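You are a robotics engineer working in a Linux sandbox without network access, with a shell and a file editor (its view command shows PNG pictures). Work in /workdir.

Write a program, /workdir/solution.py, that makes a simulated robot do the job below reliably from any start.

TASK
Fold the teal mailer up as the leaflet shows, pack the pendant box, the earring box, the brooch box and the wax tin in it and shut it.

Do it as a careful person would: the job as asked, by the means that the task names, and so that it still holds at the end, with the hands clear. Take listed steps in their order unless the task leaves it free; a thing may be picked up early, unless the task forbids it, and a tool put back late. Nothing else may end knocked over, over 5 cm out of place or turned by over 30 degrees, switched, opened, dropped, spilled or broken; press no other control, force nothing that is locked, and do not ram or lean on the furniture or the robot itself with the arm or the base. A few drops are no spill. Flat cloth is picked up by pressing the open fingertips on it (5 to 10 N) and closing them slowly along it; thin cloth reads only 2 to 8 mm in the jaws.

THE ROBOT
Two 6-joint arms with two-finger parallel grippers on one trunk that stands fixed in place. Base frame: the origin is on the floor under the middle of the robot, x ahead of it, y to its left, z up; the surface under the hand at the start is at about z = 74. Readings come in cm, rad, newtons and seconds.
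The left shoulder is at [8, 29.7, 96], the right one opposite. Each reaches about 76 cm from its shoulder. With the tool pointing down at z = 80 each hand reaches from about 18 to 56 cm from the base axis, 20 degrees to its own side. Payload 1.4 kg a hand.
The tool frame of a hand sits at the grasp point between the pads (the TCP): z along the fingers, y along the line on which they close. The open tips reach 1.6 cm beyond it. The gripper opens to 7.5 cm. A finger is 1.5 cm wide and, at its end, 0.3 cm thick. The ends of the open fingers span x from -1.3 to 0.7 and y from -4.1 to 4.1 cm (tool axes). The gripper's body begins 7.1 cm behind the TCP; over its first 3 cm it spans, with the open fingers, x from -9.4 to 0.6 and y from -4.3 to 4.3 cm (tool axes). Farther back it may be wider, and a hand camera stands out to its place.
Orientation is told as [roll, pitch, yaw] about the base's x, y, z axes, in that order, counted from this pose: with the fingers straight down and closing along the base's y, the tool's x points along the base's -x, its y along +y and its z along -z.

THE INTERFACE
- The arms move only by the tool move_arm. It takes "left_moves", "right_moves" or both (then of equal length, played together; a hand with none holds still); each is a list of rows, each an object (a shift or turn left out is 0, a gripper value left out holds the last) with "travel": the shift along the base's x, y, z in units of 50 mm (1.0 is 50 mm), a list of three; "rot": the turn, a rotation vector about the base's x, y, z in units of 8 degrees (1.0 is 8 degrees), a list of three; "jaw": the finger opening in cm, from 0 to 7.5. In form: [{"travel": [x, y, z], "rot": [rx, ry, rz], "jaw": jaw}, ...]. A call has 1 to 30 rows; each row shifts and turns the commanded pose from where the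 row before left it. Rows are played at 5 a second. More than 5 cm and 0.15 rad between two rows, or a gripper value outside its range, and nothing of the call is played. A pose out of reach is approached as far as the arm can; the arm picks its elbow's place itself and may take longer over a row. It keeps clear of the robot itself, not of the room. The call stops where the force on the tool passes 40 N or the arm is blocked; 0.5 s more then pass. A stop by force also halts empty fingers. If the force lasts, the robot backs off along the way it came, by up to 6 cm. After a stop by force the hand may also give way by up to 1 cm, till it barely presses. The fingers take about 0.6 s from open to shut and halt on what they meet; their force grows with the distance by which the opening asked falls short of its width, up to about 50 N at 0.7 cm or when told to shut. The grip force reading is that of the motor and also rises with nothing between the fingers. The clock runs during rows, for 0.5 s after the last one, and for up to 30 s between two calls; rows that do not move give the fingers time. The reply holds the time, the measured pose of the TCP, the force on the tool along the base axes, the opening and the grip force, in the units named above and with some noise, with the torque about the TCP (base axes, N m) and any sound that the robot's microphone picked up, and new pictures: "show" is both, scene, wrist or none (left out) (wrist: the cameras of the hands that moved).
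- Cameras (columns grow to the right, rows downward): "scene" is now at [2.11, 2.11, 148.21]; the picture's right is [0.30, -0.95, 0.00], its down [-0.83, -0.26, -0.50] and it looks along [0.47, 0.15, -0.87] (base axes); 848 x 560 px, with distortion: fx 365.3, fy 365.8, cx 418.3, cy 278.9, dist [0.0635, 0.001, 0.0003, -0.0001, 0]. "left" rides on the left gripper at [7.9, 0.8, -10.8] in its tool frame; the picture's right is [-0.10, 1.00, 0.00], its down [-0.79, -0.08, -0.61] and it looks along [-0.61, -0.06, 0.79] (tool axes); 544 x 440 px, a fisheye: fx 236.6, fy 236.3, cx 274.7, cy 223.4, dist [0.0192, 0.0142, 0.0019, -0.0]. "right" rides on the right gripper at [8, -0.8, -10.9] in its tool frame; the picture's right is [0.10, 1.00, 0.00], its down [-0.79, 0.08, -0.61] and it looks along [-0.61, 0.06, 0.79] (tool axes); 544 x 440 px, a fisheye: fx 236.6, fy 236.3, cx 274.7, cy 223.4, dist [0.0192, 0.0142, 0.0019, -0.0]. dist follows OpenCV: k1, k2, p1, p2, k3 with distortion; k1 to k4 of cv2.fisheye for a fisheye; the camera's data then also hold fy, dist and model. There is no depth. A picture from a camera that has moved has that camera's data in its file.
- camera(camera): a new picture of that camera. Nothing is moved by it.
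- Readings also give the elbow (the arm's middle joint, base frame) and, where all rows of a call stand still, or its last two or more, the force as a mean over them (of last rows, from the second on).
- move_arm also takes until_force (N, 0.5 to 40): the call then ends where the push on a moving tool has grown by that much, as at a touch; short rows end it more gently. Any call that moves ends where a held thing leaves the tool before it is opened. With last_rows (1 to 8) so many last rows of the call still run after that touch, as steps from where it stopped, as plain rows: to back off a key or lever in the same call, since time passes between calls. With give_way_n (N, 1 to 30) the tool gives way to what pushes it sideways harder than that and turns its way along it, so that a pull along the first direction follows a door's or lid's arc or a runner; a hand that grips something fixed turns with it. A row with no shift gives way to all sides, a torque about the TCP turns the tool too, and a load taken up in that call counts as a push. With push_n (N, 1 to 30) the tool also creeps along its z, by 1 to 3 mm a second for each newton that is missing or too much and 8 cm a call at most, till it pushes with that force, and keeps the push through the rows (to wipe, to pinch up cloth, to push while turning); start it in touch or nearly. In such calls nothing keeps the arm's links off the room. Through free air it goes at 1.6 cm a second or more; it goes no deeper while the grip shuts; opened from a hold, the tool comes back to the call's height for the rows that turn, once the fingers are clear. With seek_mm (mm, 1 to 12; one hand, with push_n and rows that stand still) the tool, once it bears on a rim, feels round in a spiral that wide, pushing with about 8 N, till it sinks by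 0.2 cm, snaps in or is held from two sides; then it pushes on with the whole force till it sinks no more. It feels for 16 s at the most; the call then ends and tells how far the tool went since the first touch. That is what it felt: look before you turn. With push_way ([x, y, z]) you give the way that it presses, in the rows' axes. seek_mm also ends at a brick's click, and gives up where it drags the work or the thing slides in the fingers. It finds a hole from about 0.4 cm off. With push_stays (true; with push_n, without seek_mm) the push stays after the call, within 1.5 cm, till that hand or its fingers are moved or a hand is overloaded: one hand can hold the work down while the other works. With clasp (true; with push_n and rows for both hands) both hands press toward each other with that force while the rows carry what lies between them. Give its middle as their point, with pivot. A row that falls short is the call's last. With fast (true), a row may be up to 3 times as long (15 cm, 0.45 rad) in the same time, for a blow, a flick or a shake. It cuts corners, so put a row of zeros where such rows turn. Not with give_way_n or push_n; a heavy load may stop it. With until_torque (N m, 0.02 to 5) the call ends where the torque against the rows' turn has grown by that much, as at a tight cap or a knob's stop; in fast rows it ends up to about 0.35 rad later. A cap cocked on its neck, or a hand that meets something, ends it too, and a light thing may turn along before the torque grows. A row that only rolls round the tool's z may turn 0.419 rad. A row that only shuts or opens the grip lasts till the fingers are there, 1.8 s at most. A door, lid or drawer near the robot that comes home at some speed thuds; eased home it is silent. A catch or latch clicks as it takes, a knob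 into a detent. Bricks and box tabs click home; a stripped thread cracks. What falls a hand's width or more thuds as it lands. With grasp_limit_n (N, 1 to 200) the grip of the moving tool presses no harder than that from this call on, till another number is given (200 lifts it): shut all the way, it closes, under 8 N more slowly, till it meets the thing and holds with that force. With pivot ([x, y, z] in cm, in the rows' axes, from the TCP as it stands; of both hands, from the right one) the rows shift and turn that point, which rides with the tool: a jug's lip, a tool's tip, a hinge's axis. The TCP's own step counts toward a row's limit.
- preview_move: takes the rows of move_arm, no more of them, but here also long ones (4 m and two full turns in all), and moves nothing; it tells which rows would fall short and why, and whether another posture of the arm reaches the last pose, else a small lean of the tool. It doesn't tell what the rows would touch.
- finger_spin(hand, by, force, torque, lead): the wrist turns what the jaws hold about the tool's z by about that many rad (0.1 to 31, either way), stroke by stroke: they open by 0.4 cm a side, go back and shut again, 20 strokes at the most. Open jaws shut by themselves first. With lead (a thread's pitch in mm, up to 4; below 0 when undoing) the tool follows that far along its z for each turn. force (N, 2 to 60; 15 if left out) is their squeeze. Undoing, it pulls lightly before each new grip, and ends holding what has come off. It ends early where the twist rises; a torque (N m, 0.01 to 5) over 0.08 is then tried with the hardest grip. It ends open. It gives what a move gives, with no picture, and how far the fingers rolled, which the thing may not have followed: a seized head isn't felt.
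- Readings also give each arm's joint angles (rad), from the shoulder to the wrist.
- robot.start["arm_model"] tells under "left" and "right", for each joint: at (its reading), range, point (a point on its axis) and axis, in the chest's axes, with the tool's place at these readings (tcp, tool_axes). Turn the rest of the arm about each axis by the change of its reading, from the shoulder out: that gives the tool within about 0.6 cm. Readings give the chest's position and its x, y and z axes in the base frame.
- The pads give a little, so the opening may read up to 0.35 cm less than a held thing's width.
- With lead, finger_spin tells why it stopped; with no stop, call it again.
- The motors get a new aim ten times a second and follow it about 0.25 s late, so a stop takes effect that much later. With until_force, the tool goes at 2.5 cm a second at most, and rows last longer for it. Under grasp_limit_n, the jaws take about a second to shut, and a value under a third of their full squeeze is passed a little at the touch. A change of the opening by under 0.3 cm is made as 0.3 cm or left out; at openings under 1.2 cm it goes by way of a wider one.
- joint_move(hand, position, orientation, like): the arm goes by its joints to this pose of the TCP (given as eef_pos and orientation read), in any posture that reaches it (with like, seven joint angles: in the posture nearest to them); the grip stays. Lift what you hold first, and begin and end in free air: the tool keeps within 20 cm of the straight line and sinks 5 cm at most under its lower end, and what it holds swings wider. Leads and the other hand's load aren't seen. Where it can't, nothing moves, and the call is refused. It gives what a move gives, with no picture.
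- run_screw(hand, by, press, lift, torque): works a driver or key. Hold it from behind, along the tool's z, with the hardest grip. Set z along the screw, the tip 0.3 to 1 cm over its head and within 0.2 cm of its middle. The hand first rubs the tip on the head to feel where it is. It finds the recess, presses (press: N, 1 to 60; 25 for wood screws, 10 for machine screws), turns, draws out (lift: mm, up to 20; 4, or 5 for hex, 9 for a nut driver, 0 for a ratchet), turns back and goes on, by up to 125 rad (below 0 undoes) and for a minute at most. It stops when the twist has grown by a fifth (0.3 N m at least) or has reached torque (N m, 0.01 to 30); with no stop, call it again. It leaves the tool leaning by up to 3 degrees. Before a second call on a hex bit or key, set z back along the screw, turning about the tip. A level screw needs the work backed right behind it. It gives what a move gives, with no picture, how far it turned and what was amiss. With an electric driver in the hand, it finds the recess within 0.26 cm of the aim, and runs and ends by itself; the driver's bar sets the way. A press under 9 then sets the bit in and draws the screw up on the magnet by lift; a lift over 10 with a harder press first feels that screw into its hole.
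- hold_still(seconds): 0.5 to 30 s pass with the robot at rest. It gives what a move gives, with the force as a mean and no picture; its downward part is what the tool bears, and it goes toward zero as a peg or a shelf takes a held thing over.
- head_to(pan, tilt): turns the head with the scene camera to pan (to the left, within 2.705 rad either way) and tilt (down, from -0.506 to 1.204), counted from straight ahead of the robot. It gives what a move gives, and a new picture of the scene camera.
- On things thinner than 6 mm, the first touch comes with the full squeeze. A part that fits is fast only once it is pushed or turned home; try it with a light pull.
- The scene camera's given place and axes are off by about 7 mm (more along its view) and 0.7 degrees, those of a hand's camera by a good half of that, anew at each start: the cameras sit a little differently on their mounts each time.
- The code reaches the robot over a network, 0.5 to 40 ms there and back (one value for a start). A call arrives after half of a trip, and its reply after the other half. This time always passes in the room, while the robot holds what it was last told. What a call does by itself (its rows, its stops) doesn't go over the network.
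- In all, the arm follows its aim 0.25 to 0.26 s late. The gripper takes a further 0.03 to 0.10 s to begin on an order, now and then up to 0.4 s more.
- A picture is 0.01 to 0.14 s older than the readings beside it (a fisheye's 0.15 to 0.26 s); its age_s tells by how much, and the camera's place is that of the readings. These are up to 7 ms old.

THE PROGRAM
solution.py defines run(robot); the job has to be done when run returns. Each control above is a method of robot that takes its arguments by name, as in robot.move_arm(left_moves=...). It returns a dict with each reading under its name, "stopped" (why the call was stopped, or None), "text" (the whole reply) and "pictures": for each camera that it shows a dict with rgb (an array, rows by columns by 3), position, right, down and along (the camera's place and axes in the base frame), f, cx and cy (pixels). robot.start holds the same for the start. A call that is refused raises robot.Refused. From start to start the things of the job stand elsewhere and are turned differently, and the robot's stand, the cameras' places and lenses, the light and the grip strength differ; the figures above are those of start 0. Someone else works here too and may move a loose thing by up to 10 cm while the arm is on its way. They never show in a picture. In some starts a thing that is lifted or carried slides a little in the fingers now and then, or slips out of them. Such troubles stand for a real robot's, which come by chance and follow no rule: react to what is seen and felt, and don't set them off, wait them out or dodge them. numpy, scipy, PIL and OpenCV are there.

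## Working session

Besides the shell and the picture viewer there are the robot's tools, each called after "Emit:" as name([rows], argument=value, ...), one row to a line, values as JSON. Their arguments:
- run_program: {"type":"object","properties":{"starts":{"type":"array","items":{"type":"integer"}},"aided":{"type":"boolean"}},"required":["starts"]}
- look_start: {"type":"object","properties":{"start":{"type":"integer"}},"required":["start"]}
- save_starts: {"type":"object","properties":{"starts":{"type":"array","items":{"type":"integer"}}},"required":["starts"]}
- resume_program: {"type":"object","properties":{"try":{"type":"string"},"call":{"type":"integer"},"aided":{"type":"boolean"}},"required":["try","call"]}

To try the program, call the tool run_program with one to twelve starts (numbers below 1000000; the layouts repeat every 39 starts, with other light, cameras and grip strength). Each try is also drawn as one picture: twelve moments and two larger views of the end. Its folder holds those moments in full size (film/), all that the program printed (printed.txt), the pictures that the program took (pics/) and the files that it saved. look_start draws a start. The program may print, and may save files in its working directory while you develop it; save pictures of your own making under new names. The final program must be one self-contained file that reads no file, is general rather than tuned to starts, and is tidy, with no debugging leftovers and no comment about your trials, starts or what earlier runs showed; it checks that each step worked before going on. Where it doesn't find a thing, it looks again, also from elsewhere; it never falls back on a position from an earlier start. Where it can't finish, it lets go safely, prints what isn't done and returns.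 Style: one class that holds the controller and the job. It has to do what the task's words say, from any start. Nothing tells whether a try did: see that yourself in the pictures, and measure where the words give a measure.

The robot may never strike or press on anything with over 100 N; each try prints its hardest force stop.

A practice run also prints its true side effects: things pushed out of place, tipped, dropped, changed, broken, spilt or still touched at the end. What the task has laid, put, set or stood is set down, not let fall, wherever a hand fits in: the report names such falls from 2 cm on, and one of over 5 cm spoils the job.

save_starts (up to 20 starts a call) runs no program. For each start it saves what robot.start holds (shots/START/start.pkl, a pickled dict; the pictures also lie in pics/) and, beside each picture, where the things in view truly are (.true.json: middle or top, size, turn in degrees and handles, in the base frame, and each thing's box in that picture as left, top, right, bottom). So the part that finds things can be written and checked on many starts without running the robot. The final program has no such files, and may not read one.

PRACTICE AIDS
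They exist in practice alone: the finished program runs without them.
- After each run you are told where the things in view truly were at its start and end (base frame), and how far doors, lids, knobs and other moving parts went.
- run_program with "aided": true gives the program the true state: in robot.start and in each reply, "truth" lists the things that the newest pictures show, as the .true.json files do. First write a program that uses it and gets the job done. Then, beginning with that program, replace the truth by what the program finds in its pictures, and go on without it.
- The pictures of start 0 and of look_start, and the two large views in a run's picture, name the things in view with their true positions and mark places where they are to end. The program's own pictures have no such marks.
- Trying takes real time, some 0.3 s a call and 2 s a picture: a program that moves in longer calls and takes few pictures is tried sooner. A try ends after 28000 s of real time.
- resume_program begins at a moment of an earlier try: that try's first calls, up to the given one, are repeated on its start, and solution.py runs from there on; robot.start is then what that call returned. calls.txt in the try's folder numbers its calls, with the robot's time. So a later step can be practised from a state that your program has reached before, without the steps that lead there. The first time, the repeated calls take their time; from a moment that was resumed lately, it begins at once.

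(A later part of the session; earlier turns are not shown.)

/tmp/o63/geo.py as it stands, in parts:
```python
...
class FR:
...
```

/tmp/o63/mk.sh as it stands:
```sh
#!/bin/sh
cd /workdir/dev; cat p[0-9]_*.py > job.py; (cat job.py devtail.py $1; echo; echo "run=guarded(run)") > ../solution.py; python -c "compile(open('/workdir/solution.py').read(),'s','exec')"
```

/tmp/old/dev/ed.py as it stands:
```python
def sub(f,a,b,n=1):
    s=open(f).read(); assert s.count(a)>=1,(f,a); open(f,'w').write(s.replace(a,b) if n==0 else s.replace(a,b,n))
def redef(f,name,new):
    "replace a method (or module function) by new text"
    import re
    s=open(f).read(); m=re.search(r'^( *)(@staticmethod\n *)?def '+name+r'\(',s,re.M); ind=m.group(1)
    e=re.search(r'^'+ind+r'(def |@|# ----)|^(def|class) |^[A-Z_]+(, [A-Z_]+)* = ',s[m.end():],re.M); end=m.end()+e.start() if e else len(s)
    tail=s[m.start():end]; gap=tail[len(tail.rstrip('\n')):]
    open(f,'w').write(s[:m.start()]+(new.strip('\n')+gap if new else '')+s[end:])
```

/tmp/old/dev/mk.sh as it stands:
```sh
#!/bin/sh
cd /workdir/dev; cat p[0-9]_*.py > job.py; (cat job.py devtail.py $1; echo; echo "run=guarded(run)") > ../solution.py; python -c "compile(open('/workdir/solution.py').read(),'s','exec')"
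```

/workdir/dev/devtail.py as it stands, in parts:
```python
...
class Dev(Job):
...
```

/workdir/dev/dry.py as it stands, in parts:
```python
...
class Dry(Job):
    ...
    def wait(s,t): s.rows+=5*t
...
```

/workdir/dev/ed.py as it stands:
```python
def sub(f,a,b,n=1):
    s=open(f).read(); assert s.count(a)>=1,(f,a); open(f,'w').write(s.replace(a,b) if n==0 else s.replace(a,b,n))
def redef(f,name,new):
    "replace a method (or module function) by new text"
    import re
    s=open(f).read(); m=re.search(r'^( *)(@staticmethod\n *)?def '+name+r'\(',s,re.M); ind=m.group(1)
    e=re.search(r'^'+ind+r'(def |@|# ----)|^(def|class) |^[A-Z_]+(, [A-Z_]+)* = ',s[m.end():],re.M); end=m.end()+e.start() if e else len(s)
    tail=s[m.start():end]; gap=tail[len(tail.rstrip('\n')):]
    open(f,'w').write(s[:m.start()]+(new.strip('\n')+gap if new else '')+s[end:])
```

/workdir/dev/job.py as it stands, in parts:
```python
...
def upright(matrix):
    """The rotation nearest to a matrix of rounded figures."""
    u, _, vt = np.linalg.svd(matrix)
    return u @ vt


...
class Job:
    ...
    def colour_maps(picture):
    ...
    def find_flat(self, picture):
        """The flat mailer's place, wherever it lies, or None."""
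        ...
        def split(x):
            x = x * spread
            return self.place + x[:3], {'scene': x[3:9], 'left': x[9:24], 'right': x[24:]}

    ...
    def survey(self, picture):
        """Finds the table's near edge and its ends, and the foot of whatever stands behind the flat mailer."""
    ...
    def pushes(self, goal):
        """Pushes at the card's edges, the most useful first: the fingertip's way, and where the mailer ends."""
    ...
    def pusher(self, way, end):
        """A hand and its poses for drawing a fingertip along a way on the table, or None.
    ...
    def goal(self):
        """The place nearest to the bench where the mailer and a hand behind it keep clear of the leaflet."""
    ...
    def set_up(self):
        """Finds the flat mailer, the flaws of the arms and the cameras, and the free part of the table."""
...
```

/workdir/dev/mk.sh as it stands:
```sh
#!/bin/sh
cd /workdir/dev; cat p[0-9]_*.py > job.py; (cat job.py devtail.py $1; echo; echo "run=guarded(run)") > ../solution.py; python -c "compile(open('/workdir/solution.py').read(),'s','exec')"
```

View /workdir/runs/122_start205/film.png

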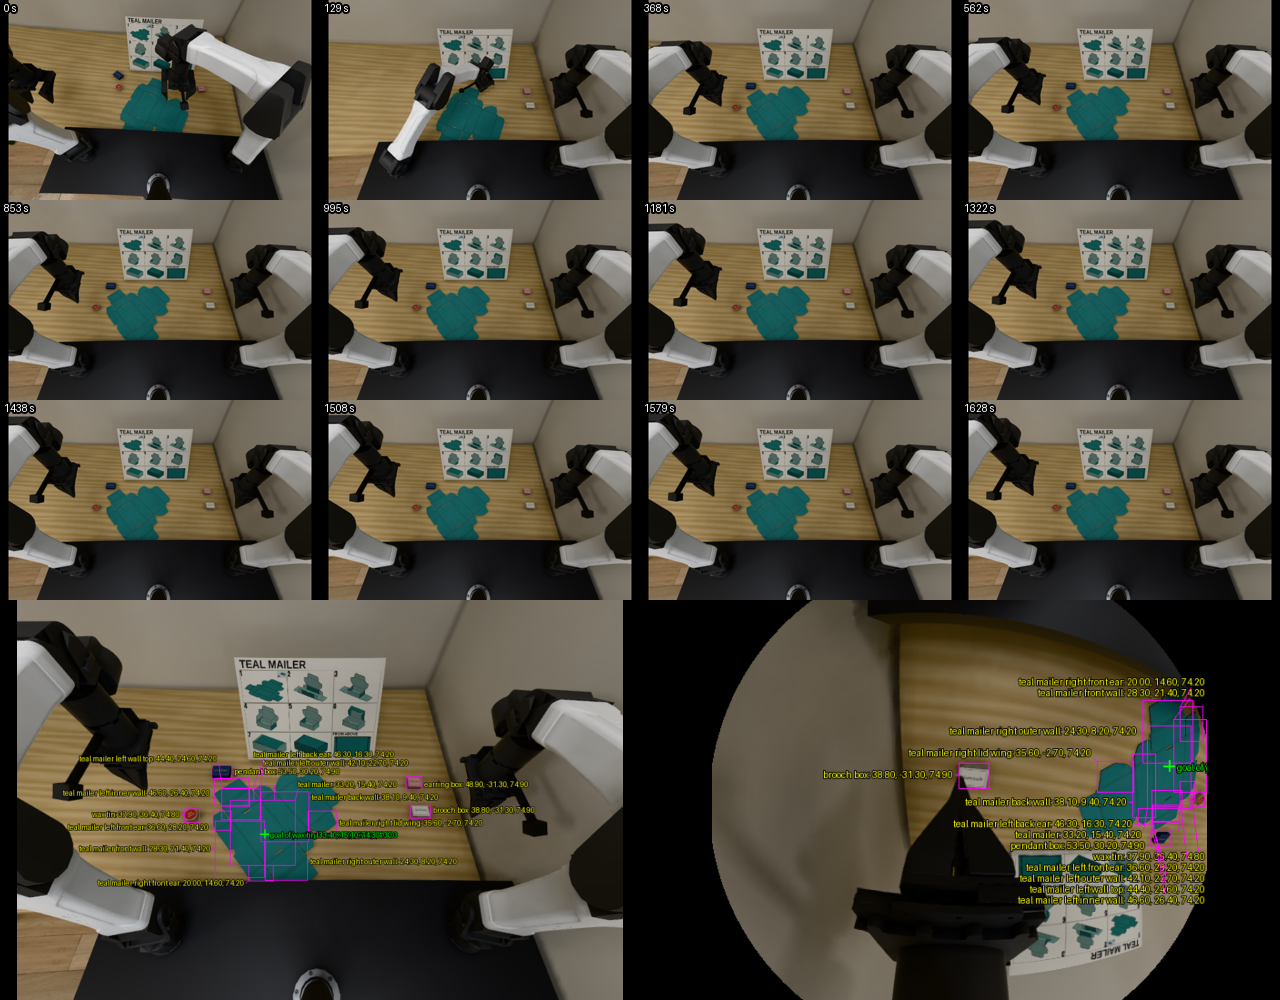

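View /workdir/runs/122_start207/film.png

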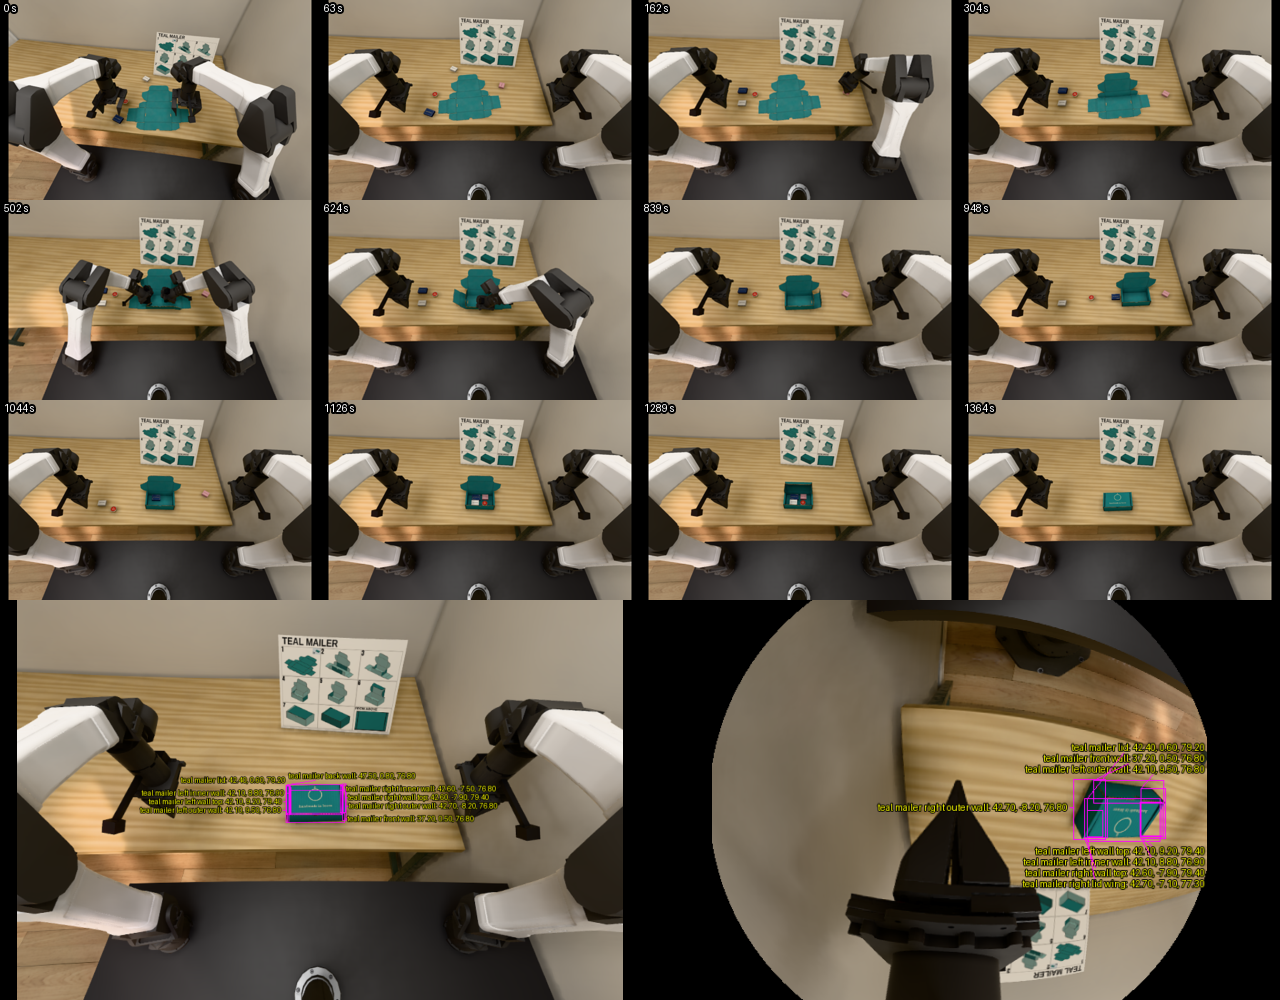

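```bash
cd /workdir; cp solution.py bak/sol_122.py; ls runs/122_start205/pics | wc -l; ls runs/122_start205/pics | tail -5; head -70 runs/122_start205/calls.txt | tail -12 | cut -c1-200; cat dev/dry.py; cat dev/alldry.py
```

```text
448
624_scene.png
625_left.json
625_left.png
626_right.json
626_right.png
59 77.6 s move_arm
60 80.8 s move_arm
61 82.1 s move_arm
62 83.6 s move_arm
63 85.2 s move_arm
64 86.9 s move_arm
65 89.8 s move_arm
66 91.0 s move_arm
67 92.0 s hold_still
68 92.0 s camera
69 92.1 s camera
70 92.1 s camera
# offline dry run of the whole job on a layout:  python dry.py N [fine]
import sys,pickle,time,traceback,numpy as np
sys.path.insert(0,'/workdir/dev')
import geo; from geo import *
import job, sheet
class Dry(Job):
    fine=False; noisy=False; what=''; verbose=True; drift=0
    def __init__(s,n=None):
        Job.__init__(s,FR); s.reading=dict(s.reading); s.jaw={h:0 for h in SIDE}; s.robot=s; s.start=FR.start; s.worst={}; s.rows=0; s.rng=np.random.default_rng(n); s.lines=[]; s.troubles=0
        s.table=(15,-48,59); s.leaflet=np.array([(85,y,74) for y in range(-37,38)],float); s.place=BENCH.copy()
        if n is not None:
            s.table,s.leaflet,s.place,s.things=pickle.load(open('/workdir/dev/layouts.pkl','rb'))[n%39]
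            if n>=39:
                d=np.r_[s.rng.uniform(-1.2,1.2,2),0]; s.noisy=True
                s.things={a:b+d for a,b in s.things.items()}; s.place=s.place+d; s.leaflet=s.leaflet+d; s.table=(s.table[0]+d[0],s.table[1]+d[1],s.table[2]+d[1])
    def note(s,key,v,lim):
        if v<lim and v<s.worst.get(key,(9,))[0]:
            fr=[f for f in traceback.extract_stack() if f.filename.endswith('job.py') and f.name not in('play','stroke','travel','reach','follow','sweep','run','attempt','<lambda>')]
            s.worst[key]=(v,f'{fr[-1].name[:8]}:{fr[-1].lineno}' if fr else '')
    def play(s,paths,**o):
        geo.J.place=s.place; n=max(len(p) for p in paths.values()); poses=fold(s.angles); cache={}; s.rows+=n+2.5; s.mover=next(iter(paths))
        if 'grasp_limit_n' in o: s.gripping[s.mover]=o['grasp_limit_n']<200
        for k in range(n):
            for h,p in paths.items():
                q,jaw,s.push[h]=p[min(k,len(p)-1)]; s.joints[h]=q; s.jaw[h]=s.jaw[h] if jaw is None else jaw
                t,R,pts,axes=s.forward(h,q); pu=s.push[h]; t,R=s.forward(h,q+(np.cross(axes,t-pts)@pu[:3]+axes@pu[3:])/STIFFNESS)[:2]
                if np.linalg.norm(t-s.aim[h][0])>4.9 or np.linalg.norm(turn_between(s.aim[h][1],R))>.149: s.note('ROW '+h,-1,0)
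                s.aim[h]=(t,R); r=s.arm[h]['range']; s.note(h[0]+' spare*10',10*min((q-r[:,0]).min(),(r[:,1]-q).min()),s.__dict__.get('spare_lim',.3))
            if not s.fine or k%max(1,n//6) and k!=n-1: continue
            D={}
            for h in SIDE:
                if h in paths or h not in cache: cache[h]=parts(h,(*s.true_pose(h,s.joints[h]),s.jaw[h]))[0]
                D[h]=cache[h]
            t={b:cKDTree(v) for b,v in D['right'].items()}
            c=min((t[b].query(D['left'][a][::3],distance_upper_bound=4)[0].min(),a,b) for a in D['left'] for b in t); s.note(f'LR {c[1]}/{c[2]}',c[0],2.0)
            held=s.__dict__.get('held'); ob=cKDTree(s.obstacles(held)); s.D=D
            for h in paths:
                for p in('fA','fB','body','cam','wrist','fore'):
                    X=D[h][p]; nm=p if p not in('fA','fB') else 'fing'
                    if nm!='fing': s.note(f'{h[0]} {p}/table',X[:,2].min()-TABLE,1.0)
                    s.note(f'{h[0]} {nm}/plate',plate(X),1.5); s.note(f'{h[0]} {nm}/obst',ob.query(X[::2],distance_upper_bound=3)[0].min(),.5 if nm=='fing' else 1.5)
                    if s.fine>1 or nm!='fing':
                        for pn in PANELS:
                            if pn!='floor' and (abs(poses[pn][0][2,2])<.95 or nm!='fing'): s.note(f'{h[0]} {nm}/{pn}',panel_d(X[::2],pn,poses).min(),.2 if nm=='fing' else .5)
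        for h in SIDE:
            t,R=s.forward(h,s.joints[h])[:2]; s.reading[h+'_eef_pos']=t; s.reading[h+'_orientation']=Rotation.from_matrix(R@DOWN).as_euler('xyz'); s.reading[h+'_joint angles']=np.insert(s.joints[h],2,0)
            s.reading[h+'_finger_gap']=s.jaw[h] if not s.gripping[h] else s.__dict__.get('width',6.1); s.reading[h+'_force']=-1.3*s.push[h][:3]
    def pick(s,h,name,grip): s.width=s.span(name,grip[0]); s.held=name; s.info+=f' {h[0]} {name[:4]} {s.things[name].round()} g{np.round(grip)}'; return Job.pick(s,h,name,grip)
    def set_down(s,h,name,spot,*a): s.info+=f' -> {spot.round()}'; Job.set_down(s,h,name,spot,*a); s.width=6.1
    def find_thing(s,p,name,*a): return s.things[name].copy()
    def wait(s,t): s.rows+=5*t
    def snap(s,*a): pass
    def look(s):
        if s.noisy and s.what.startswith('push'): s.place=s.place+s.rng.normal(size=3)*[.5,.5,2.5]
        if s.drift and s.__dict__.get('what','').split()[0] not in('draw','push','bring','lay','pack'): s.place=s.place+s.rng.normal(size=3)*[.6,.6,1.5]*s.drift
    def attempt(s,what,action):
        s.worst={}; s.info=''; s.what=what; s.held=None; t=time.process_time()
        def act():
            try: action()
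            except Trouble as e: s.info+=f' TROUBLE {e} '+' > '.join(f'{x.name}:{x.lineno}' for x in traceback.extract_tb(e.__traceback__)[2:4]); s.troubles+=1
        Job.attempt(s,what,act); t=time.process_time()-t
        l=f"{what}{s.info} {s.place.round(1) if 'mailer' in what else ''}"+(f' cpu {t:.0f}' if t>8 and not s.fine else '')+' '.join(f' {a} {v[0]:.1f}@{v[1]};' for a,v in s.worst.items())
        s.lines.append((l,bool(s.worst) or 'TROUBLE' in l or ' cpu ' in l))
        if s.verbose: print(l)
    def draw(s,f='/tmp/m.png'): cv2.imwrite(f,view(s.D,s.angles)[...,::-1])
if __name__=='__main__':
    j=Dry(int(sys.argv[1])); j.fine=int(sys.argv[2]) if len(sys.argv)>2 else 0; j.park('left'); j.park('right'); j.run(); print('sim s',j.rows/5)
import os; os.environ['OMP_NUM_THREADS']=os.environ['OPENBLAS_NUM_THREADS']='1'
from dry import *
import io,contextlib,multiprocessing as mp
FINE=int(sys.argv[1]); STOP=sys.argv[2]
def one(n):
    j=Dry(n); j.verbose=False; j.fine=FINE; f=io.StringIO(); att=j.attempt
    def attempt(what,action):
        if STOP in what: raise Trouble('stop here')
        att(what,action)
    j.attempt=attempt
    with contextlib.redirect_stdout(f):
        try: j.park('left'); j.park('right'); j.run()
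        except Exception as e: print('CRASH',traceback.format_exc()[-400:])
    open(f'/tmp/dry{n}.txt','w').write('\n'.join(l for l,_ in j.lines))
    end=f.getvalue().strip(); T=j.tries; seen=[]
    for l,b in j.lines:
        if b and l not in seen: seen.append(l)
    return f"{n}: aside {T['lay the things ready']} push {T['push the mailer into place']} {'' if 'stop here' in end or 'is folded' in end else end}"+''.join('\n    '+l[:200] for l in seen[:4])
if __name__=='__main__':
    with mp.Pool(2) as p:
        for r in p.imap(one,[int(a) for a in sys.argv[3:]] or range(39)): print(r,flush=True)
```

```bash
cd /workdir/dev; cat > hist.py <<'EOF'
# places of the flat mailer in a run's scene pictures
import sys,glob,json,numpy as np,cv2
from geo import *
import job
def load(f):
    p=json.load(open(f[:-4]+'.json')); p['rgb']=cv2.imread(f)[...,::-1].copy(); p['camera']=f.split('_')[-1][:-4]
    p['told']=p['eye']=(np.array(p['position']),upright(np.stack([p['right'],p['down'],p['along']],1))); return Job.colour_maps(p)
if __name__=='__main__':
    j=Job(FR); np.set_printoptions(precision=1,suppress=True)
    fs=sorted(glob.glob(f'/workdir/runs/{sys.argv[1]}/pics/*_scene.png')); print(len(fs))
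    for f in fs[int(sys.argv[2]):int(sys.argv[3])]:
        try: print(f.split('/')[-1][:3],j.find_flat(load(f)),end='; ')
        except Exception as e: print(f,e)
EOF
cat ../runs/122_start205/pics/624_scene.json | head -c 700; echo; python hist.py 122_start205 1 40; python dry.py 10 2>&1 | head -40
```

```text
{"position": [2.46, 0.0, 148.24], "right": [0.0004, -1.0, 0.0], "down": [-0.8672, -0.0004, -0.498], "along": [0.498, 0.0002, -0.8672], "f": 385.1, "cx": 418.3, "cy": 278.9, "fy": 385.6, "dist": [0.0635, 0.001, 0.0003, -0.0001, 0], "model": "radial", "age_s": 0.044}
71
001 [  35.    10.1 -111.3]; 004 [  35.    10.3 -111.5]; 058 [  35.    10.3 -111.5]; 059 [  35.    10.3 -111.5]; 061 [  35.    10.3 -111.5]; 081 [  35.    10.3 -111.5]; 099 [  35.    10.3 -111.5]; 109 [ 32.4  15.  -81.2]; 126 [ 32.5  15.  -81.2]; 136 [ 35.1  16.2 -52. ]; 153 [ 35.1  16.2 -52. ]; 162 [ 34.8  15.9 -51.3]; 179 [ 34.8  15.9 -51.3]; 187 [ 34.6  15.7 -50.4]; 196 [ 34.6  15.7 -50.4]; 205 [ 34.6  15.7 -50.4]; 213 [ 34.6  15.7 -50.4]; 222 [ 34.6  15.7 -50.4]; 231 [ 34.6  15.7 -50.4]; 238 [ 34.6  15.7 -50.4]; 247 [ 34.6  15.7 -50.4]; 256 [ 34.6  15.7 -50.4]; 263 [ 34.6  15.7 -50.4]; 271 [ 34.6  15.7 -50.4]; 279 [ 34.6  15.7 -50.4]; 286 [ 34.6  15.7 -50.4]; 294 [ 34.6  15.7 -50.4]; 302 [ 34.6  15.7 -50.4]; 309 [ 34.6  15.7 -50.4]; 317 [ 34.6  15.7 -50.4]; 325 [ 34.6  15.7 -50.4]; 332 [ 34.6  15.7 -50.4]; 340 [ 34.6  15.7 -50.4]; 348 [ 34.6  15.7 -50.4]; 355 [ 34.6  15.7 -50.4]; 363 [ 34.6  15.7 -50.4]; 371 [ 34.6  15.7 -50.4]; 378 [ 34.6  15.7 -50.4]; 386 [ 34.6  15.7 -50.4]; Traceback (most recent call last):
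  File "/workdir/dev/dry.py", line 67, in <module>
    j=Dry(int(sys.argv[1])); j.fine=int(sys.argv[2]) if len(sys.argv)>2 else 0; j.park('left'); j.park('right'); j.run(); print('sim s',j.rows/5)
                                                                                                                 ~~~~~^^
  File "/workdir/dev/job.py", line 1678, in run
    self.set_up()
    ~~~~~~~~~~~^^
  File "/workdir/dev/job.py", line 1657, in set_up
    self.reading = self.robot.head_to(pan=pan, tilt=tilt)
                   ^^^^^^^^^^^^^^^^^^
AttributeError: 'Dry' object has no attribute 'head_to'
```

```bash
cd /workdir/dev; python - <<'EOF'
from ed import *
sub('dry.py',"    def wait(s,t): s.rows+=5*t\n","    def wait(s,t): s.rows+=5*t\n    def set_up(s): pass\n")
EOF
python dry.py 10 2>&1 | head -22
cat > /tmp/a.py <<'EOF'
from dry import *
from hist import load
np.set_printoptions(precision=1,suppress=True,linewidth=200)
j=Dry(10); print(j.table,j.leaflet[::3,:2].T,j.place,j.things)
p=load('/workdir/runs/122_start205/pics/058_scene.png'); j.place=j.find_flat(p); j.survey(p); print(j.table,j.leaflet[::3,:2].T)
j.place=np.array([33.4,15.5,-50.6]); j.leaflet[:,0]-=1.2
j.things={'pendant box':np.array([53.5,30.2,-91]),'earring box':np.array([48.9,-31.3,89]),'brooch box':np.array([38.8,-31.3,89]),'wax tin':np.array([37.9,36.4,129])}
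print('goal',j.goal())
P=j.pushes(j.goal()); print(len(P)); n=0
for k,(way,end) in enumerate(P[:600]):
    f=j.pusher(way,end)
    if k<8 or f and n<12: print(k,way[0],way[-1],len(way),end,f and f[0]); n+=bool(f)
EOF
PYTHONPATH=.:$PYTHONPATH python /tmp/a.py
```

```text
lay the things ready r earr [ 46. -24.  99.] g[270  20   0] -> [ 48. -31.  90.] 
lay the things ready r broo [ 49. -13. 111.] g[270  20   0] -> [ 38. -31.  90.] 
push the mailer into place [ 25.2  12.1 -80.1]
push the mailer into place [ 26.    8.7 -84.5]
push the mailer into place [ 24.   11.7 -63.3]
push the mailer into place [ 27.   12.9 -23.2]
lay the things ready l wax  [ 45.  27. 160.] g[-164.   20.    0.] -> [ 40.  35. 164.] 
push the mailer into place [ 25.6   2.6 -14.5]
push the mailer into place [27.9  2.8 -1.3]
push the mailer into place [28.5 -0.1  1.2]
push the mailer into place [29.2 -0.1 -2. ]
prise up a wing 
lift the lid 
push the mailer into place [31.9  0.  13.2]
push the mailer into place [34.6  0.4 -0.8]
raise the back wall 
push the mailer into place [41.3 -1.2 -3.9]
lift the front wall 
raise the front wall 
fold the left back ear in 
fold the left front ear in 
fold the right back ear in 
(np.float64(18.0), np.float64(-45.5), np.float64(59.5)) [[ 92.5  92.5  92.5  92.5  90.   74.   58.   57.5  57.5  57.5  57.5  57.   57.   57.   57.   57.   57.   57.   57.   57.   57.   67.   79.5  91.   91.5  91.5]
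 [-37.5 -34.5 -31.5 -28.5 -25.5 -22.5 -19.5 -16.5 -13.5 -10.5  -7.5  -4.5  -1.5   1.5   4.5   7.5  10.5  13.5  16.5  19.5  22.5  25.5  28.5  31.5  34.5  37.5]] [  33.6    9.9 -112. ] {'pendant box': array([  53.7,   29. , -126. ]), 'earring box': array([ 46.3, -23.8,  99. ]), 'brooch box': array([ 48.8, -12.9, 111. ]), 'wax tin': array([ 44.8,  27.1, 160. ])}
(np.float64(21.0), np.float64(-44.5), np.float64(59.5)) [[ 98.5  98.5  98.5  95.5  91.5  76.   61.   60.   60.   60.   60.   60.   60.   60.   60.   60.   60.   60.   60.   60.   60.   71.   84.   94.5  98.5  98.5]
 [-37.5 -34.5 -31.5 -28.5 -25.5 -22.5 -19.5 -16.5 -13.5 -10.5  -7.5  -4.5  -1.5   1.5   4.5   7.5  10.5  13.5  16.5  19.5  22.5  25.5  28.5  31.5  34.5  37.5]]
goal [31.5  0.   0. ]
1617
0 [39.9 30.2] [22.1 19. ] 16 [27.   4.5 -9.7] None
1 [39.9 30.2] [26.  19.9] 16 [ 28.2   4.7 -20.2] None
2 [39.9 30.2] [23.1 20.2] 15 [ 27.2   5.4 -12.6] None
3 [39.9 30.2] [26.8 20.8] 15 [ 28.4   5.5 -22.3] None
4 [39.9 30.2] [24.  21.3] 14 [ 27.4   6.3 -15.5] None
5 [39.9 30.2] [27.6 21.7] 14 [ 28.6   6.4 -24.5] None
6 [39.9 30.2] [25.1 22.3] 13 [ 27.7   7.2 -18.5] None
7 [39.9 30.2] [28.4 22.5] 13 [ 28.8   7.2 -26.7] left
13 [39.9 30.2] [29.2 23.4] 12 [ 29.1   8.  -28.9] left
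14 [48.3 30.7] [33.3 25.6] 16 [ 26.2   6.5 -26.9] left
19 [48.3 30.7] [34.2 26.1] 15 [ 26.5   7.2 -28.6] left
21 [39.9 30.2] [30.1 24.2] 11 [ 29.4   8.9 -31. ] left
23 [48.3 30.7] [35.2 26.6] 14 [ 27.    7.9 -30.3] left
25 [39.9 30.2] [28.5 25.1] 10 [ 28.8   9.8 -27.2] left
26 [48.3 30.7] [32.9 28.8] 12 [ 26.9   9.3 -23.7] left
28 [49.3 29.5] [36.2 24.7] 16 [ 26.    7.1 -32.3] left
29 [39.9 30.2] [31.  24.9] 10 [ 29.7   9.7 -33.2] left
30 [48.3 30.7] [36.2 27.1] 13 [ 27.4   8.6 -32. ] left
33 [49.3 29.5] [37.  25.1] 15 [ 26.4   7.8 -33.6] left
```

```bash
cd /workdir/dev; cat > e2.py <<'EOF'
def run(robot):
    j=Dev(robot); j.trust=0; j.stop_at=12; j.run()
EOF
./mk.sh e2.py
```

```text
(no output)
```

Emit:
run_program(starts=[205], aided=true)

```text
start 205: the program ran to its end; ended at 352 s after 176 calls; force stops 0; side effects: none; picture: runs/123_start205/film.png
truly, at the start (base frame, cm): teal mailer middle [33.6, 9.9, 74.1], turned 158.0 degrees; pendant box middle [53.7, 29.0, 74.9], turned -126.0 degrees; teal mailer inside top [33.4, 9.5, 74.3], turned 158.0 degrees; earring box middle [46.3, -23.8, 74.9], turned 99.0 degrees; brooch box middle [48.8, -12.9, 74.9], turned 111.0 degrees; wax tin middle [44.8, 27.1, 74.8], turned 160.0 degrees; teal mailer lid middle [27.8, -4.4, 74.1], turned to -0.0 degrees (shut 90.0, open 0.0); teal mailer tuck flap middle [25.1, -11.2, 74.1], turned to -0.0 degrees (shut 90.0, open 0.0); teal mailer back wall middle [30.7, 2.7, 74.1], turned to -0.0 degrees (shut 90.0, open 0.0); teal mailer right lid wing middle [18.9, -0.9, 74.1], turned to 0.0 degrees (shut 90.0, open 0.0); teal mailer left lid wing middle [36.7, -8.1, 74.1], turned to 0.0 degrees (shut 90.0, open 0.0); teal mailer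 right back ear middle [20.8, 6.8, 74.1], turned to 0.0 degrees (shut 90.0, open 0.0); teal mailer left back ear middle [40.7, -1.2, 74.1], turned to 0.0 degrees (shut 90.0, open 0.0); teal mailer right outer wall middle [22.9, 14.2, 74.1], turned to -0.0 degrees (shut 90.0, open 0.0); teal mailer left outer wall middle [44.2, 5.6, 74.1], turned to -0.0 degrees (shut 90.0, open 0.0); teal mailer right wall top middle [20.1, 15.3, 74.1], turned to -0.0 degrees (shut 90.0, open 0.0)
truly, at the end (base frame, cm): teal mailer middle [32.9, 15.2, 74.2], turned -140.0 degrees; pendant box middle [53.7, 29.0, 74.9], turned -126.0 degrees; teal mailer inside top [33.1, 14.9, 74.3], turned -140.0 degrees; earring box middle [48.8, -31.3, 74.9], turned 89.0 degrees; brooch box middle [38.9, -31.2, 74.9], turned 89.0 degrees; wax tin middle [37.8, 36.5, 74.8], turned 158.0 degrees; teal mailer left front ear middle [36.3, 28.0, 74.2], turned to 0.0 degrees (shut 90.0, open 0.0); teal mailer front wall middle [27.9, 21.2, 74.2], turned to 0.0 degrees (shut 90.0, open 0.0); teal mailer left outer wall middle [41.7, 22.6, 74.2], turned to 0.0 degrees (shut 90.0, open 0.0); teal mailer left wall top middle [44.0, 24.5, 74.2], turned to -0.0 degrees (shut 90.0, open 0.0); teal mailer left inner wall middle [46.3, 26.3, 74.2], turned to 0.0 degrees (shut 90.0, open 0.0); teal mailer right front ear middle [19.7, 14.3, 74.2], turned to 0.0 degrees (shut 90.0, open 0.0); teal mailer left back ear middle [46.0, 16.2, 74.2], turned to 0.0 degrees (shut 90.0, open 0.0); teal mailer back wall middle [37.9, 9.2, 74.2], turned to -0.0 degrees (shut 90.0, open 0.0); teal mailer right outer wall middle [24.0, 7.9, 74.2], turned to 0.0 degrees (shut 90.0, open 0.0); teal mailer right wall top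 middle [21.7, 6.0, 74.2], turned to -0.0 degrees (shut 90.0, open 0.0)
truly, parts that move: teal mailer lid turns from 90 (shut) to 0 (open) degrees: -0 at the start, -0 to -0 on the way, 0 at the end; teal mailer tuck flap turns from 90 (shut) to 0 (open) degrees: -0 at the start, -0 to -0 on the way, 0 at the end; teal mailer back wall turns from 90 (shut) to 0 (open) degrees: -0 at the start, -0 to -0 on the way, -0 at the end; teal mailer right lid wing turns from 90 (shut) to 0 (open) degrees: 0 at the start, 0 to 0 on the way, 0 at the end; teal mailer left lid wing turns from 90 (shut) to 0 (open) degrees: 0 at the start, 0 to 0 on the way, 0 at the end; teal mailer right back ear turns from 90 (shut) to 0 (open) degrees: 0 at the start, 0 to 0 on the way, 0 at the end; teal mailer left back ear turns from 90 (shut) to 0 (open) degrees: 0 at the start, 0 to 0 on the way, 0 at the end; teal mailer right outer wall turns from 90 (shut) to 0 (open) degrees: -0 at the start, -0 to -0 on the way, 0 at the end
Not done: push the mailer into place, and all that follows it (stop here).
```

```bash
cd /workdir/dev; cut -c1-170 ../runs/123_start205/log.txt | grep -v wrist
cat > /tmp/a.py <<'EOF'
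from dry import *
np.set_printoptions(precision=1,suppress=True,linewidth=200)
j=Dry(10); d=pickle.load(open('/workdir/runs/123_start205/'+sys.argv[1]+'.pkl','rb'))
for k in ('place','things','table','leaflet','doubted','angles'): j.__dict__[k]=d[k]
print(j.table,j.leaflet[::3,:2].T,j.place,j.things)
print('goal',j.goal())
P=j.pushes(j.goal()); print(len(P)); n=0
for k,(way,end) in enumerate(P[:600]):
    f=j.pusher(way,end)
    if k<8 or f and n<12: print(k,way[0],way[-1],len(way),end,f and f[0]); n+=bool(f)
EOF
PYTHONPATH=.:$PYTHONPATH python /tmp/a.py s10
```

```text
   [54] t66 P[  32.2   10.2 -110.9] err [0. 0. 0.] |  | BAD earr [0.6 0.1 0.2] | fit 0.000 cpu 7
1 lay the things ready
   [70] t94 P[  32.2   10.2 -111. ] err [ 0.  -0.  -0.1] |  | BAD earr [ 0.7  0.2 -0.3] | fit 0.000 cpu 4
2 lay the things ready #1
   [85] t120 P[  32.2   10.2 -111. ] err [ 0.  -0.  -0.1] |  | BAD earr [ 0.7  0.2 -0.1], broo [0.6 0.1 0.6] | fit 0.000 cpu 3
3 push the mailer into place
   [93] t142 P[ 29.4  14.9 -80.9] err [-0.  -0.  -0.1] |  | BAD earr [ 0.7  0.2 -0. ], broo [0.7 0.1 0.2] | fit 0.000 cpu 6
4 lay the things ready #2
   [108] t168 P[ 29.4  14.9 -80.8] err [-0.  -0.  -0.1] |  | BAD earr [0.7 0.2 0.1], broo [ 0.7  0.  -0.2] | fit 0.000 cpu 4
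5 push the mailer into place #1
   [116] t189 P[ 32.1  16.2 -51.3] err [ 0.  0. -0.] |  | BAD earr [0.7 0.2 0.4], broo [0.7 0.  0.2] | fit 0.000 cpu 8
6 lay the things ready #3
   [131] t215 P[ 32.   16.1 -51.2] err [-0.  -0.  -0.1] |  | BAD earr [ 0.7  0.2 -0.1], broo [0.6 0.1 0.2] | fit 0.000 cpu 4
7 push the mailer into place #2
   [139] t235 P[ 31.4  15.6 -49.5] err [-0.  -0.   0.1] |  | BAD earr [0.7 0.2 0.5], broo [ 0.7  0.1 -0.2] | fit 0.000 cpu 11
8 push the mailer into place #3
   [147] t262 P[ 31.4  15.6 -49.5] err [-0. -0.  0.] |  | BAD earr [0.7 0.2 0.3], broo [ 0.6  0.1 -0. ] | fit 0.000 cpu 11
9 push the mailer into place #4
   [154] t287 P[ 31.4  15.5 -49.4] err [-0.  -0.1  0. ] |  | BAD earr [0.7 0.2 0.2], broo [0.7 0.1 0.2] | fit 0.000 cpu 7
10 push the mailer into place #5
   [161] t306 P[ 31.4  15.5 -49.4] err [-0. -0. -0.] |  | BAD earr [0.7 0.2 0.1], broo [0.6 0.1 0.5] | fit 0.000 cpu 7
11 push the mailer into place #6
   [169] t329 P[ 31.4  15.5 -49.4] err [-0.  -0.  -0.1] |  | BAD earr [0.7 0.2 0.5], broo [ 0.7  0.1 -0.6] | fit 0.000 cpu 10
12 push the mailer into place #7
   [176] t352 P[ 31.4  15.5 -49.4] err [-0.  -0.  -0.1] |  | BAD earr [ 0.8  0.2 -0.4], broo [0.7 0.1 0.1] | fit 0.000 cpu 7
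(np.float64(18.0), np.float64(-45.0), np.float64(59.5)) [[ 92.5  92.   92.5  92.5  91.   75.   59.   57.   57.   57.   57.   57.   57.   57.   57.   57.   57.   57.   57.   57.   57.   66.5  79.5  91.   91.   91. ]
 [-37.5 -34.5 -31.5 -28.5 -25.5 -22.5 -19.5 -16.5 -13.5 -10.5  -7.5  -4.5  -1.5   1.5   4.5   7.5  10.5  13.5  16.5  19.5  22.5  25.5  28.5  31.5  34.5  37.5]] [ 31.4  15.5 -49.4] {'wax tin': array([ 36.1,  37.1, 138. ]), 'pendant box': array([52.2, 29.7, 55.5]), 'earring box': array([ 48.1, -30.8,  90.1]), 'brooch box': array([ 38.1, -30.8,  90.5])}
goal [30.2  0.   0. ]
1516
0 [46. 31.] [25.3 26.2] 16 [ 23.4   5.9 -11.7] None
1 [46. 31.] [26.6 26.9] 15 [ 23.8   6.7 -14.4] None
2 [46. 31.] [31.1 25.6] 16 [ 24.4   6.3 -25.7] left
3 [46. 31.] [27.9 27.6] 14 [ 24.2   7.6 -17.1] None
4 [47.  29.8] [28.4 26.2] 16 [ 23.2   6.6 -17. ] None
5 [46. 31.] [32.  26.1] 15 [ 24.8   7.  -27.4] left
6 [47.  29.8] [29.6 26.7] 15 [ 23.6   7.3 -19.3] None
7 [46. 31.] [29.3 28.2] 13 [ 24.6   8.4 -19.8] left
8 [46. 31.] [33.  26.6] 14 [ 25.1   7.8 -29.1] left
10 [46. 31.] [30.7 28.8] 12 [ 25.1   9.1 -22.5] left
12 [46. 31.] [33.9 27.1] 13 [ 25.6   8.5 -30.8] left
13 [47.  29.8] [34.  24.7] 16 [ 24.2   6.9 -31.1] left
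14 [47.  29.8] [32.  27.7] 13 [ 24.5   8.8 -23.9] left
16 [47.  29.8] [34.8 25.2] 15 [ 24.6   7.6 -32.4] left
17 [46. 31.] [32.1 29.2] 11 [ 25.6   9.9 -25.2] left
18 [46. 31.] [34.9 27.6] 12 [ 26.    9.2 -32.5] left
20 [47.  29.8] [33.3 28.1] 12 [ 25.    9.6 -26.2] left
```

```bash
cd /workdir/dev; grep -A60 "^3 push" ../runs/123_start205/trace.txt | cut -c1-150 | grep -v wrist; python - <<'EOF'
import pickle,numpy as np
np.set_printoptions(precision=2,suppress=True,linewidth=200)
d=pickle.load(open('/workdir/runs/123_start205/s10.pkl','rb')); print(d['flaws'],d['scene_flaws'],d['off'],d['doubted'])
EOF
```

```text
3 push the mailer into place
 86 travel l 6.1,19.2,1.2 e-0.1,0.1,0.1 g0.0/45 F-1,1,1 
 88 shove l -6.9,15.4,1.3 e-0.0,0.1,0.1 g0.0/45 F-2,0,0  30.9 14.7 -82.0
   [93] t142 P[ 29.4  14.9 -80.9] err [-0.  -0.  -0.1] |  | BAD earr [ 0.7  0.2 -0. ], broo [0.7 0.1 0.2] | fit 0.000 cpu 6
4 lay the things ready #2
 94 travel l -10.1,16.1,8.2 e0.1,-0.1,0.2 g6.0/0 F-2,1,-0 
 97 pick l -10.2,16.1,3.7 e0.1,0.1,0.2 g6.0/0 F-0,-1,1 
 98 take l -10.2,16.1,0.7 e0.1,0.0,0.1 g6.0/0 F-1,-0,1 
 99 take l -10.2,16.1,0.7 e0.0,0.0,0.1 g3.7/17 F1,-0,2 
 100 pick l -10.2,16.1,3.7 e0.1,0.0,-0.1 g3.7/17 F0,-1,-1 
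 101 set_as l -16.4,11.7,3.9 e0.0,-0.1,0.0 g3.7/17 F3,-1,-2 
 102 set_do l -16.4,11.8,0.6 e-0.0,-0.0,0.1 g3.7/17 F-1,-0,3 
 103 set_do l -16.3,11.9,3.5 e0.1,0.1,-0.1 g4.6/0 F0,1,-2 
   [108] t168 P[ 29.4  14.9 -80.8] err [-0.  -0.  -0.1] |  | BAD earr [0.7 0.2 0.1], broo [ 0.7  0.  -0.2] | fit 0.000 cpu 4
5 push the mailer into place #1
 109 travel r 21.5,8.9,1.1 e0.1,-0.1,0.1 g0.0/45 F-1,0,2 
 111 shove r 22.9,-4.5,1.1 e-0.0,0.0,0.1 g0.0/45 F3,2,-1  33.5 15.9 -52.0
   [116] t189 P[ 32.1  16.2 -51.3] err [ 0.  0. -0.] |  | BAD earr [0.7 0.2 0.4], broo [0.7 0.  0.2] | fit 0.000 cpu 8
6 lay the things ready #3
 117 travel l -9.1,15.6,8.0 e-0.1,0.0,0.0 g6.0/0 F1,0,0 
 120 pick l -9.1,15.5,3.7 e-0.1,0.0,0.2 g6.0/0 F-1,-0,1 
 121 take l -9.0,15.4,0.8 e-0.0,-0.0,0.2 g6.0/0 F0,0,1 
 122 take l -9.0,15.4,0.8 e-0.1,-0.0,0.2 g3.7/17 F-1,0,1 
 123 pick l -9.0,15.4,3.9 e-0.0,-0.0,0.1 g3.7/17 F-0,0,-2 
 124 set_as l -13.6,16.4,3.9 e-0.1,-0.0,0.0 g3.7/16 F2,-0,0 
 125 set_do l -13.6,16.4,0.8 e-0.1,-0.0,0.2 g3.7/17 F1,1,2 
 126 set_do l -13.5,16.4,3.6 e-0.0,-0.1,0.1 g4.6/0 F-1,1,-1 
   [131] t215 P[ 32.   16.1 -51.2] err [-0.  -0.  -0.1] |  | BAD earr [ 0.7  0.2 -0.1], broo [0.6 0.1 0.2] | fit 0.000 cpu 4
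7 push the mailer into place #2
 132 travel l -2.2,21.5,1.4 e-0.0,-0.1,0.3 g0.0/42 F1,0,0 
 134 shove l -7.7,7.8,1.3 e-0.1,-0.1,0.2 g0.0/42 F0,-0,-1  32.9 15.3 -50.0
   [139] t235 P[ 31.4  15.6 -49.5] err [-0.  -0.   0.1] |  | BAD earr [0.7 0.2 0.5], broo [ 0.7  0.1 -0.2] | fit 0.000 cpu 11
8 push the mailer into place #3
 140 travel l -2.1,21.5,1.3 e-0.0,-0.1,0.2 g0.0/42 F-1,0,1 
 142 shove l -7.6,7.7,1.3 e-0.1,-0.1,0.3 g0.0/43 F-0,-1,-1 
   [147] t262 P[ 31.4  15.6 -49.5] err [-0. -0.  0.] |  | BAD earr [0.7 0.2 0.3], broo [ 0.6  0.1 -0. ] | fit 0.000 cpu 11
9 push the mailer into place #4
 148 travel l -6.9,14.5,1.4 e0.0,-0.1,0.4 g0.0/42 F0,1,1 
 149 shove l -8.5,5.5,1.2 e-0.1,-0.0,0.2 g0.0/42 F-2,0,1 
   [154] t287 P[ 31.4  15.5 -49.4] err [-0.  -0.1  0. ] |  | BAD earr [0.7 0.2 0.2], broo [0.7 0.1 0.2] | fit 0.000 cpu 7
10 push the mailer into place #5
 155 travel l -10.6,12.4,1.3 e-0.1,-0.4,0.4 g0.0/43 F-1,0,1 
 156 shove l -3.7,5.3,1.1 e-0.2,-0.2,0.2 g0.0/42 F0,-0,-1 
   [161] t306 P[ 31.4  15.5 -49.4] err [-0. -0. -0.] |  | BAD earr [0.7 0.2 0.1], broo [0.6 0.1 0.5] | fit 0.000 cpu 7
11 push the mailer into place #6
 162 travel l -2.2,21.4,1.4 e-0.1,-0.2,0.3 g0.0/42 F-0,-0,2 
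 164 shove l -7.6,7.6,1.3 e-0.2,-0.2,0.3 g0.0/43 F-0,-1,-2 
   [169] t329 P[ 31.4  15.5 -49.4] err [-0.  -0.  -0.1] |  | BAD earr [0.7 0.2 0.5], broo [ 0.7  0.1 -0.6] | fit 0.000 cpu 10
12 push the mailer into place #7
 170 travel l -7.0,14.3,1.5 e-0.1,-0.3,0.5 g0.0/43 F0,-0,1 
 171 shove l -8.6,5.4,1.3 e-0.2,-0.1,0.3 g0.0/43 F0,0,-1 
   [176] t352 P[ 31.4  15.5 -49.4] err [-0.  -0.  -0.1] |  | BAD earr [ 0.8  0.2 -0.4], broo [0.7 0.1 0.1] | fit 0.000 cpu 7
{'left': array([-1.34,  0.13,  0.42,  3.74,  0.8 ,  1.06,  0.19, -0.23, -0.31, -0.09,  0.05, -0.53,  0.11, -0.15,  0.24]), 'right': array([ 1.05,  0.05,  0.25,  1.26,  1.61, -1.76, -0.06,  0.27, -0.13,  0.03,  0.17, -0.46, -0.15, -0.03, -0.09])} [ 0.27  0.82 -1.97 -0.97 -0.22 -0.4 ] [-1.45  0.29  1.  ] [array([37.66, 30.42]), array([34.24, 31.7 ])]
```

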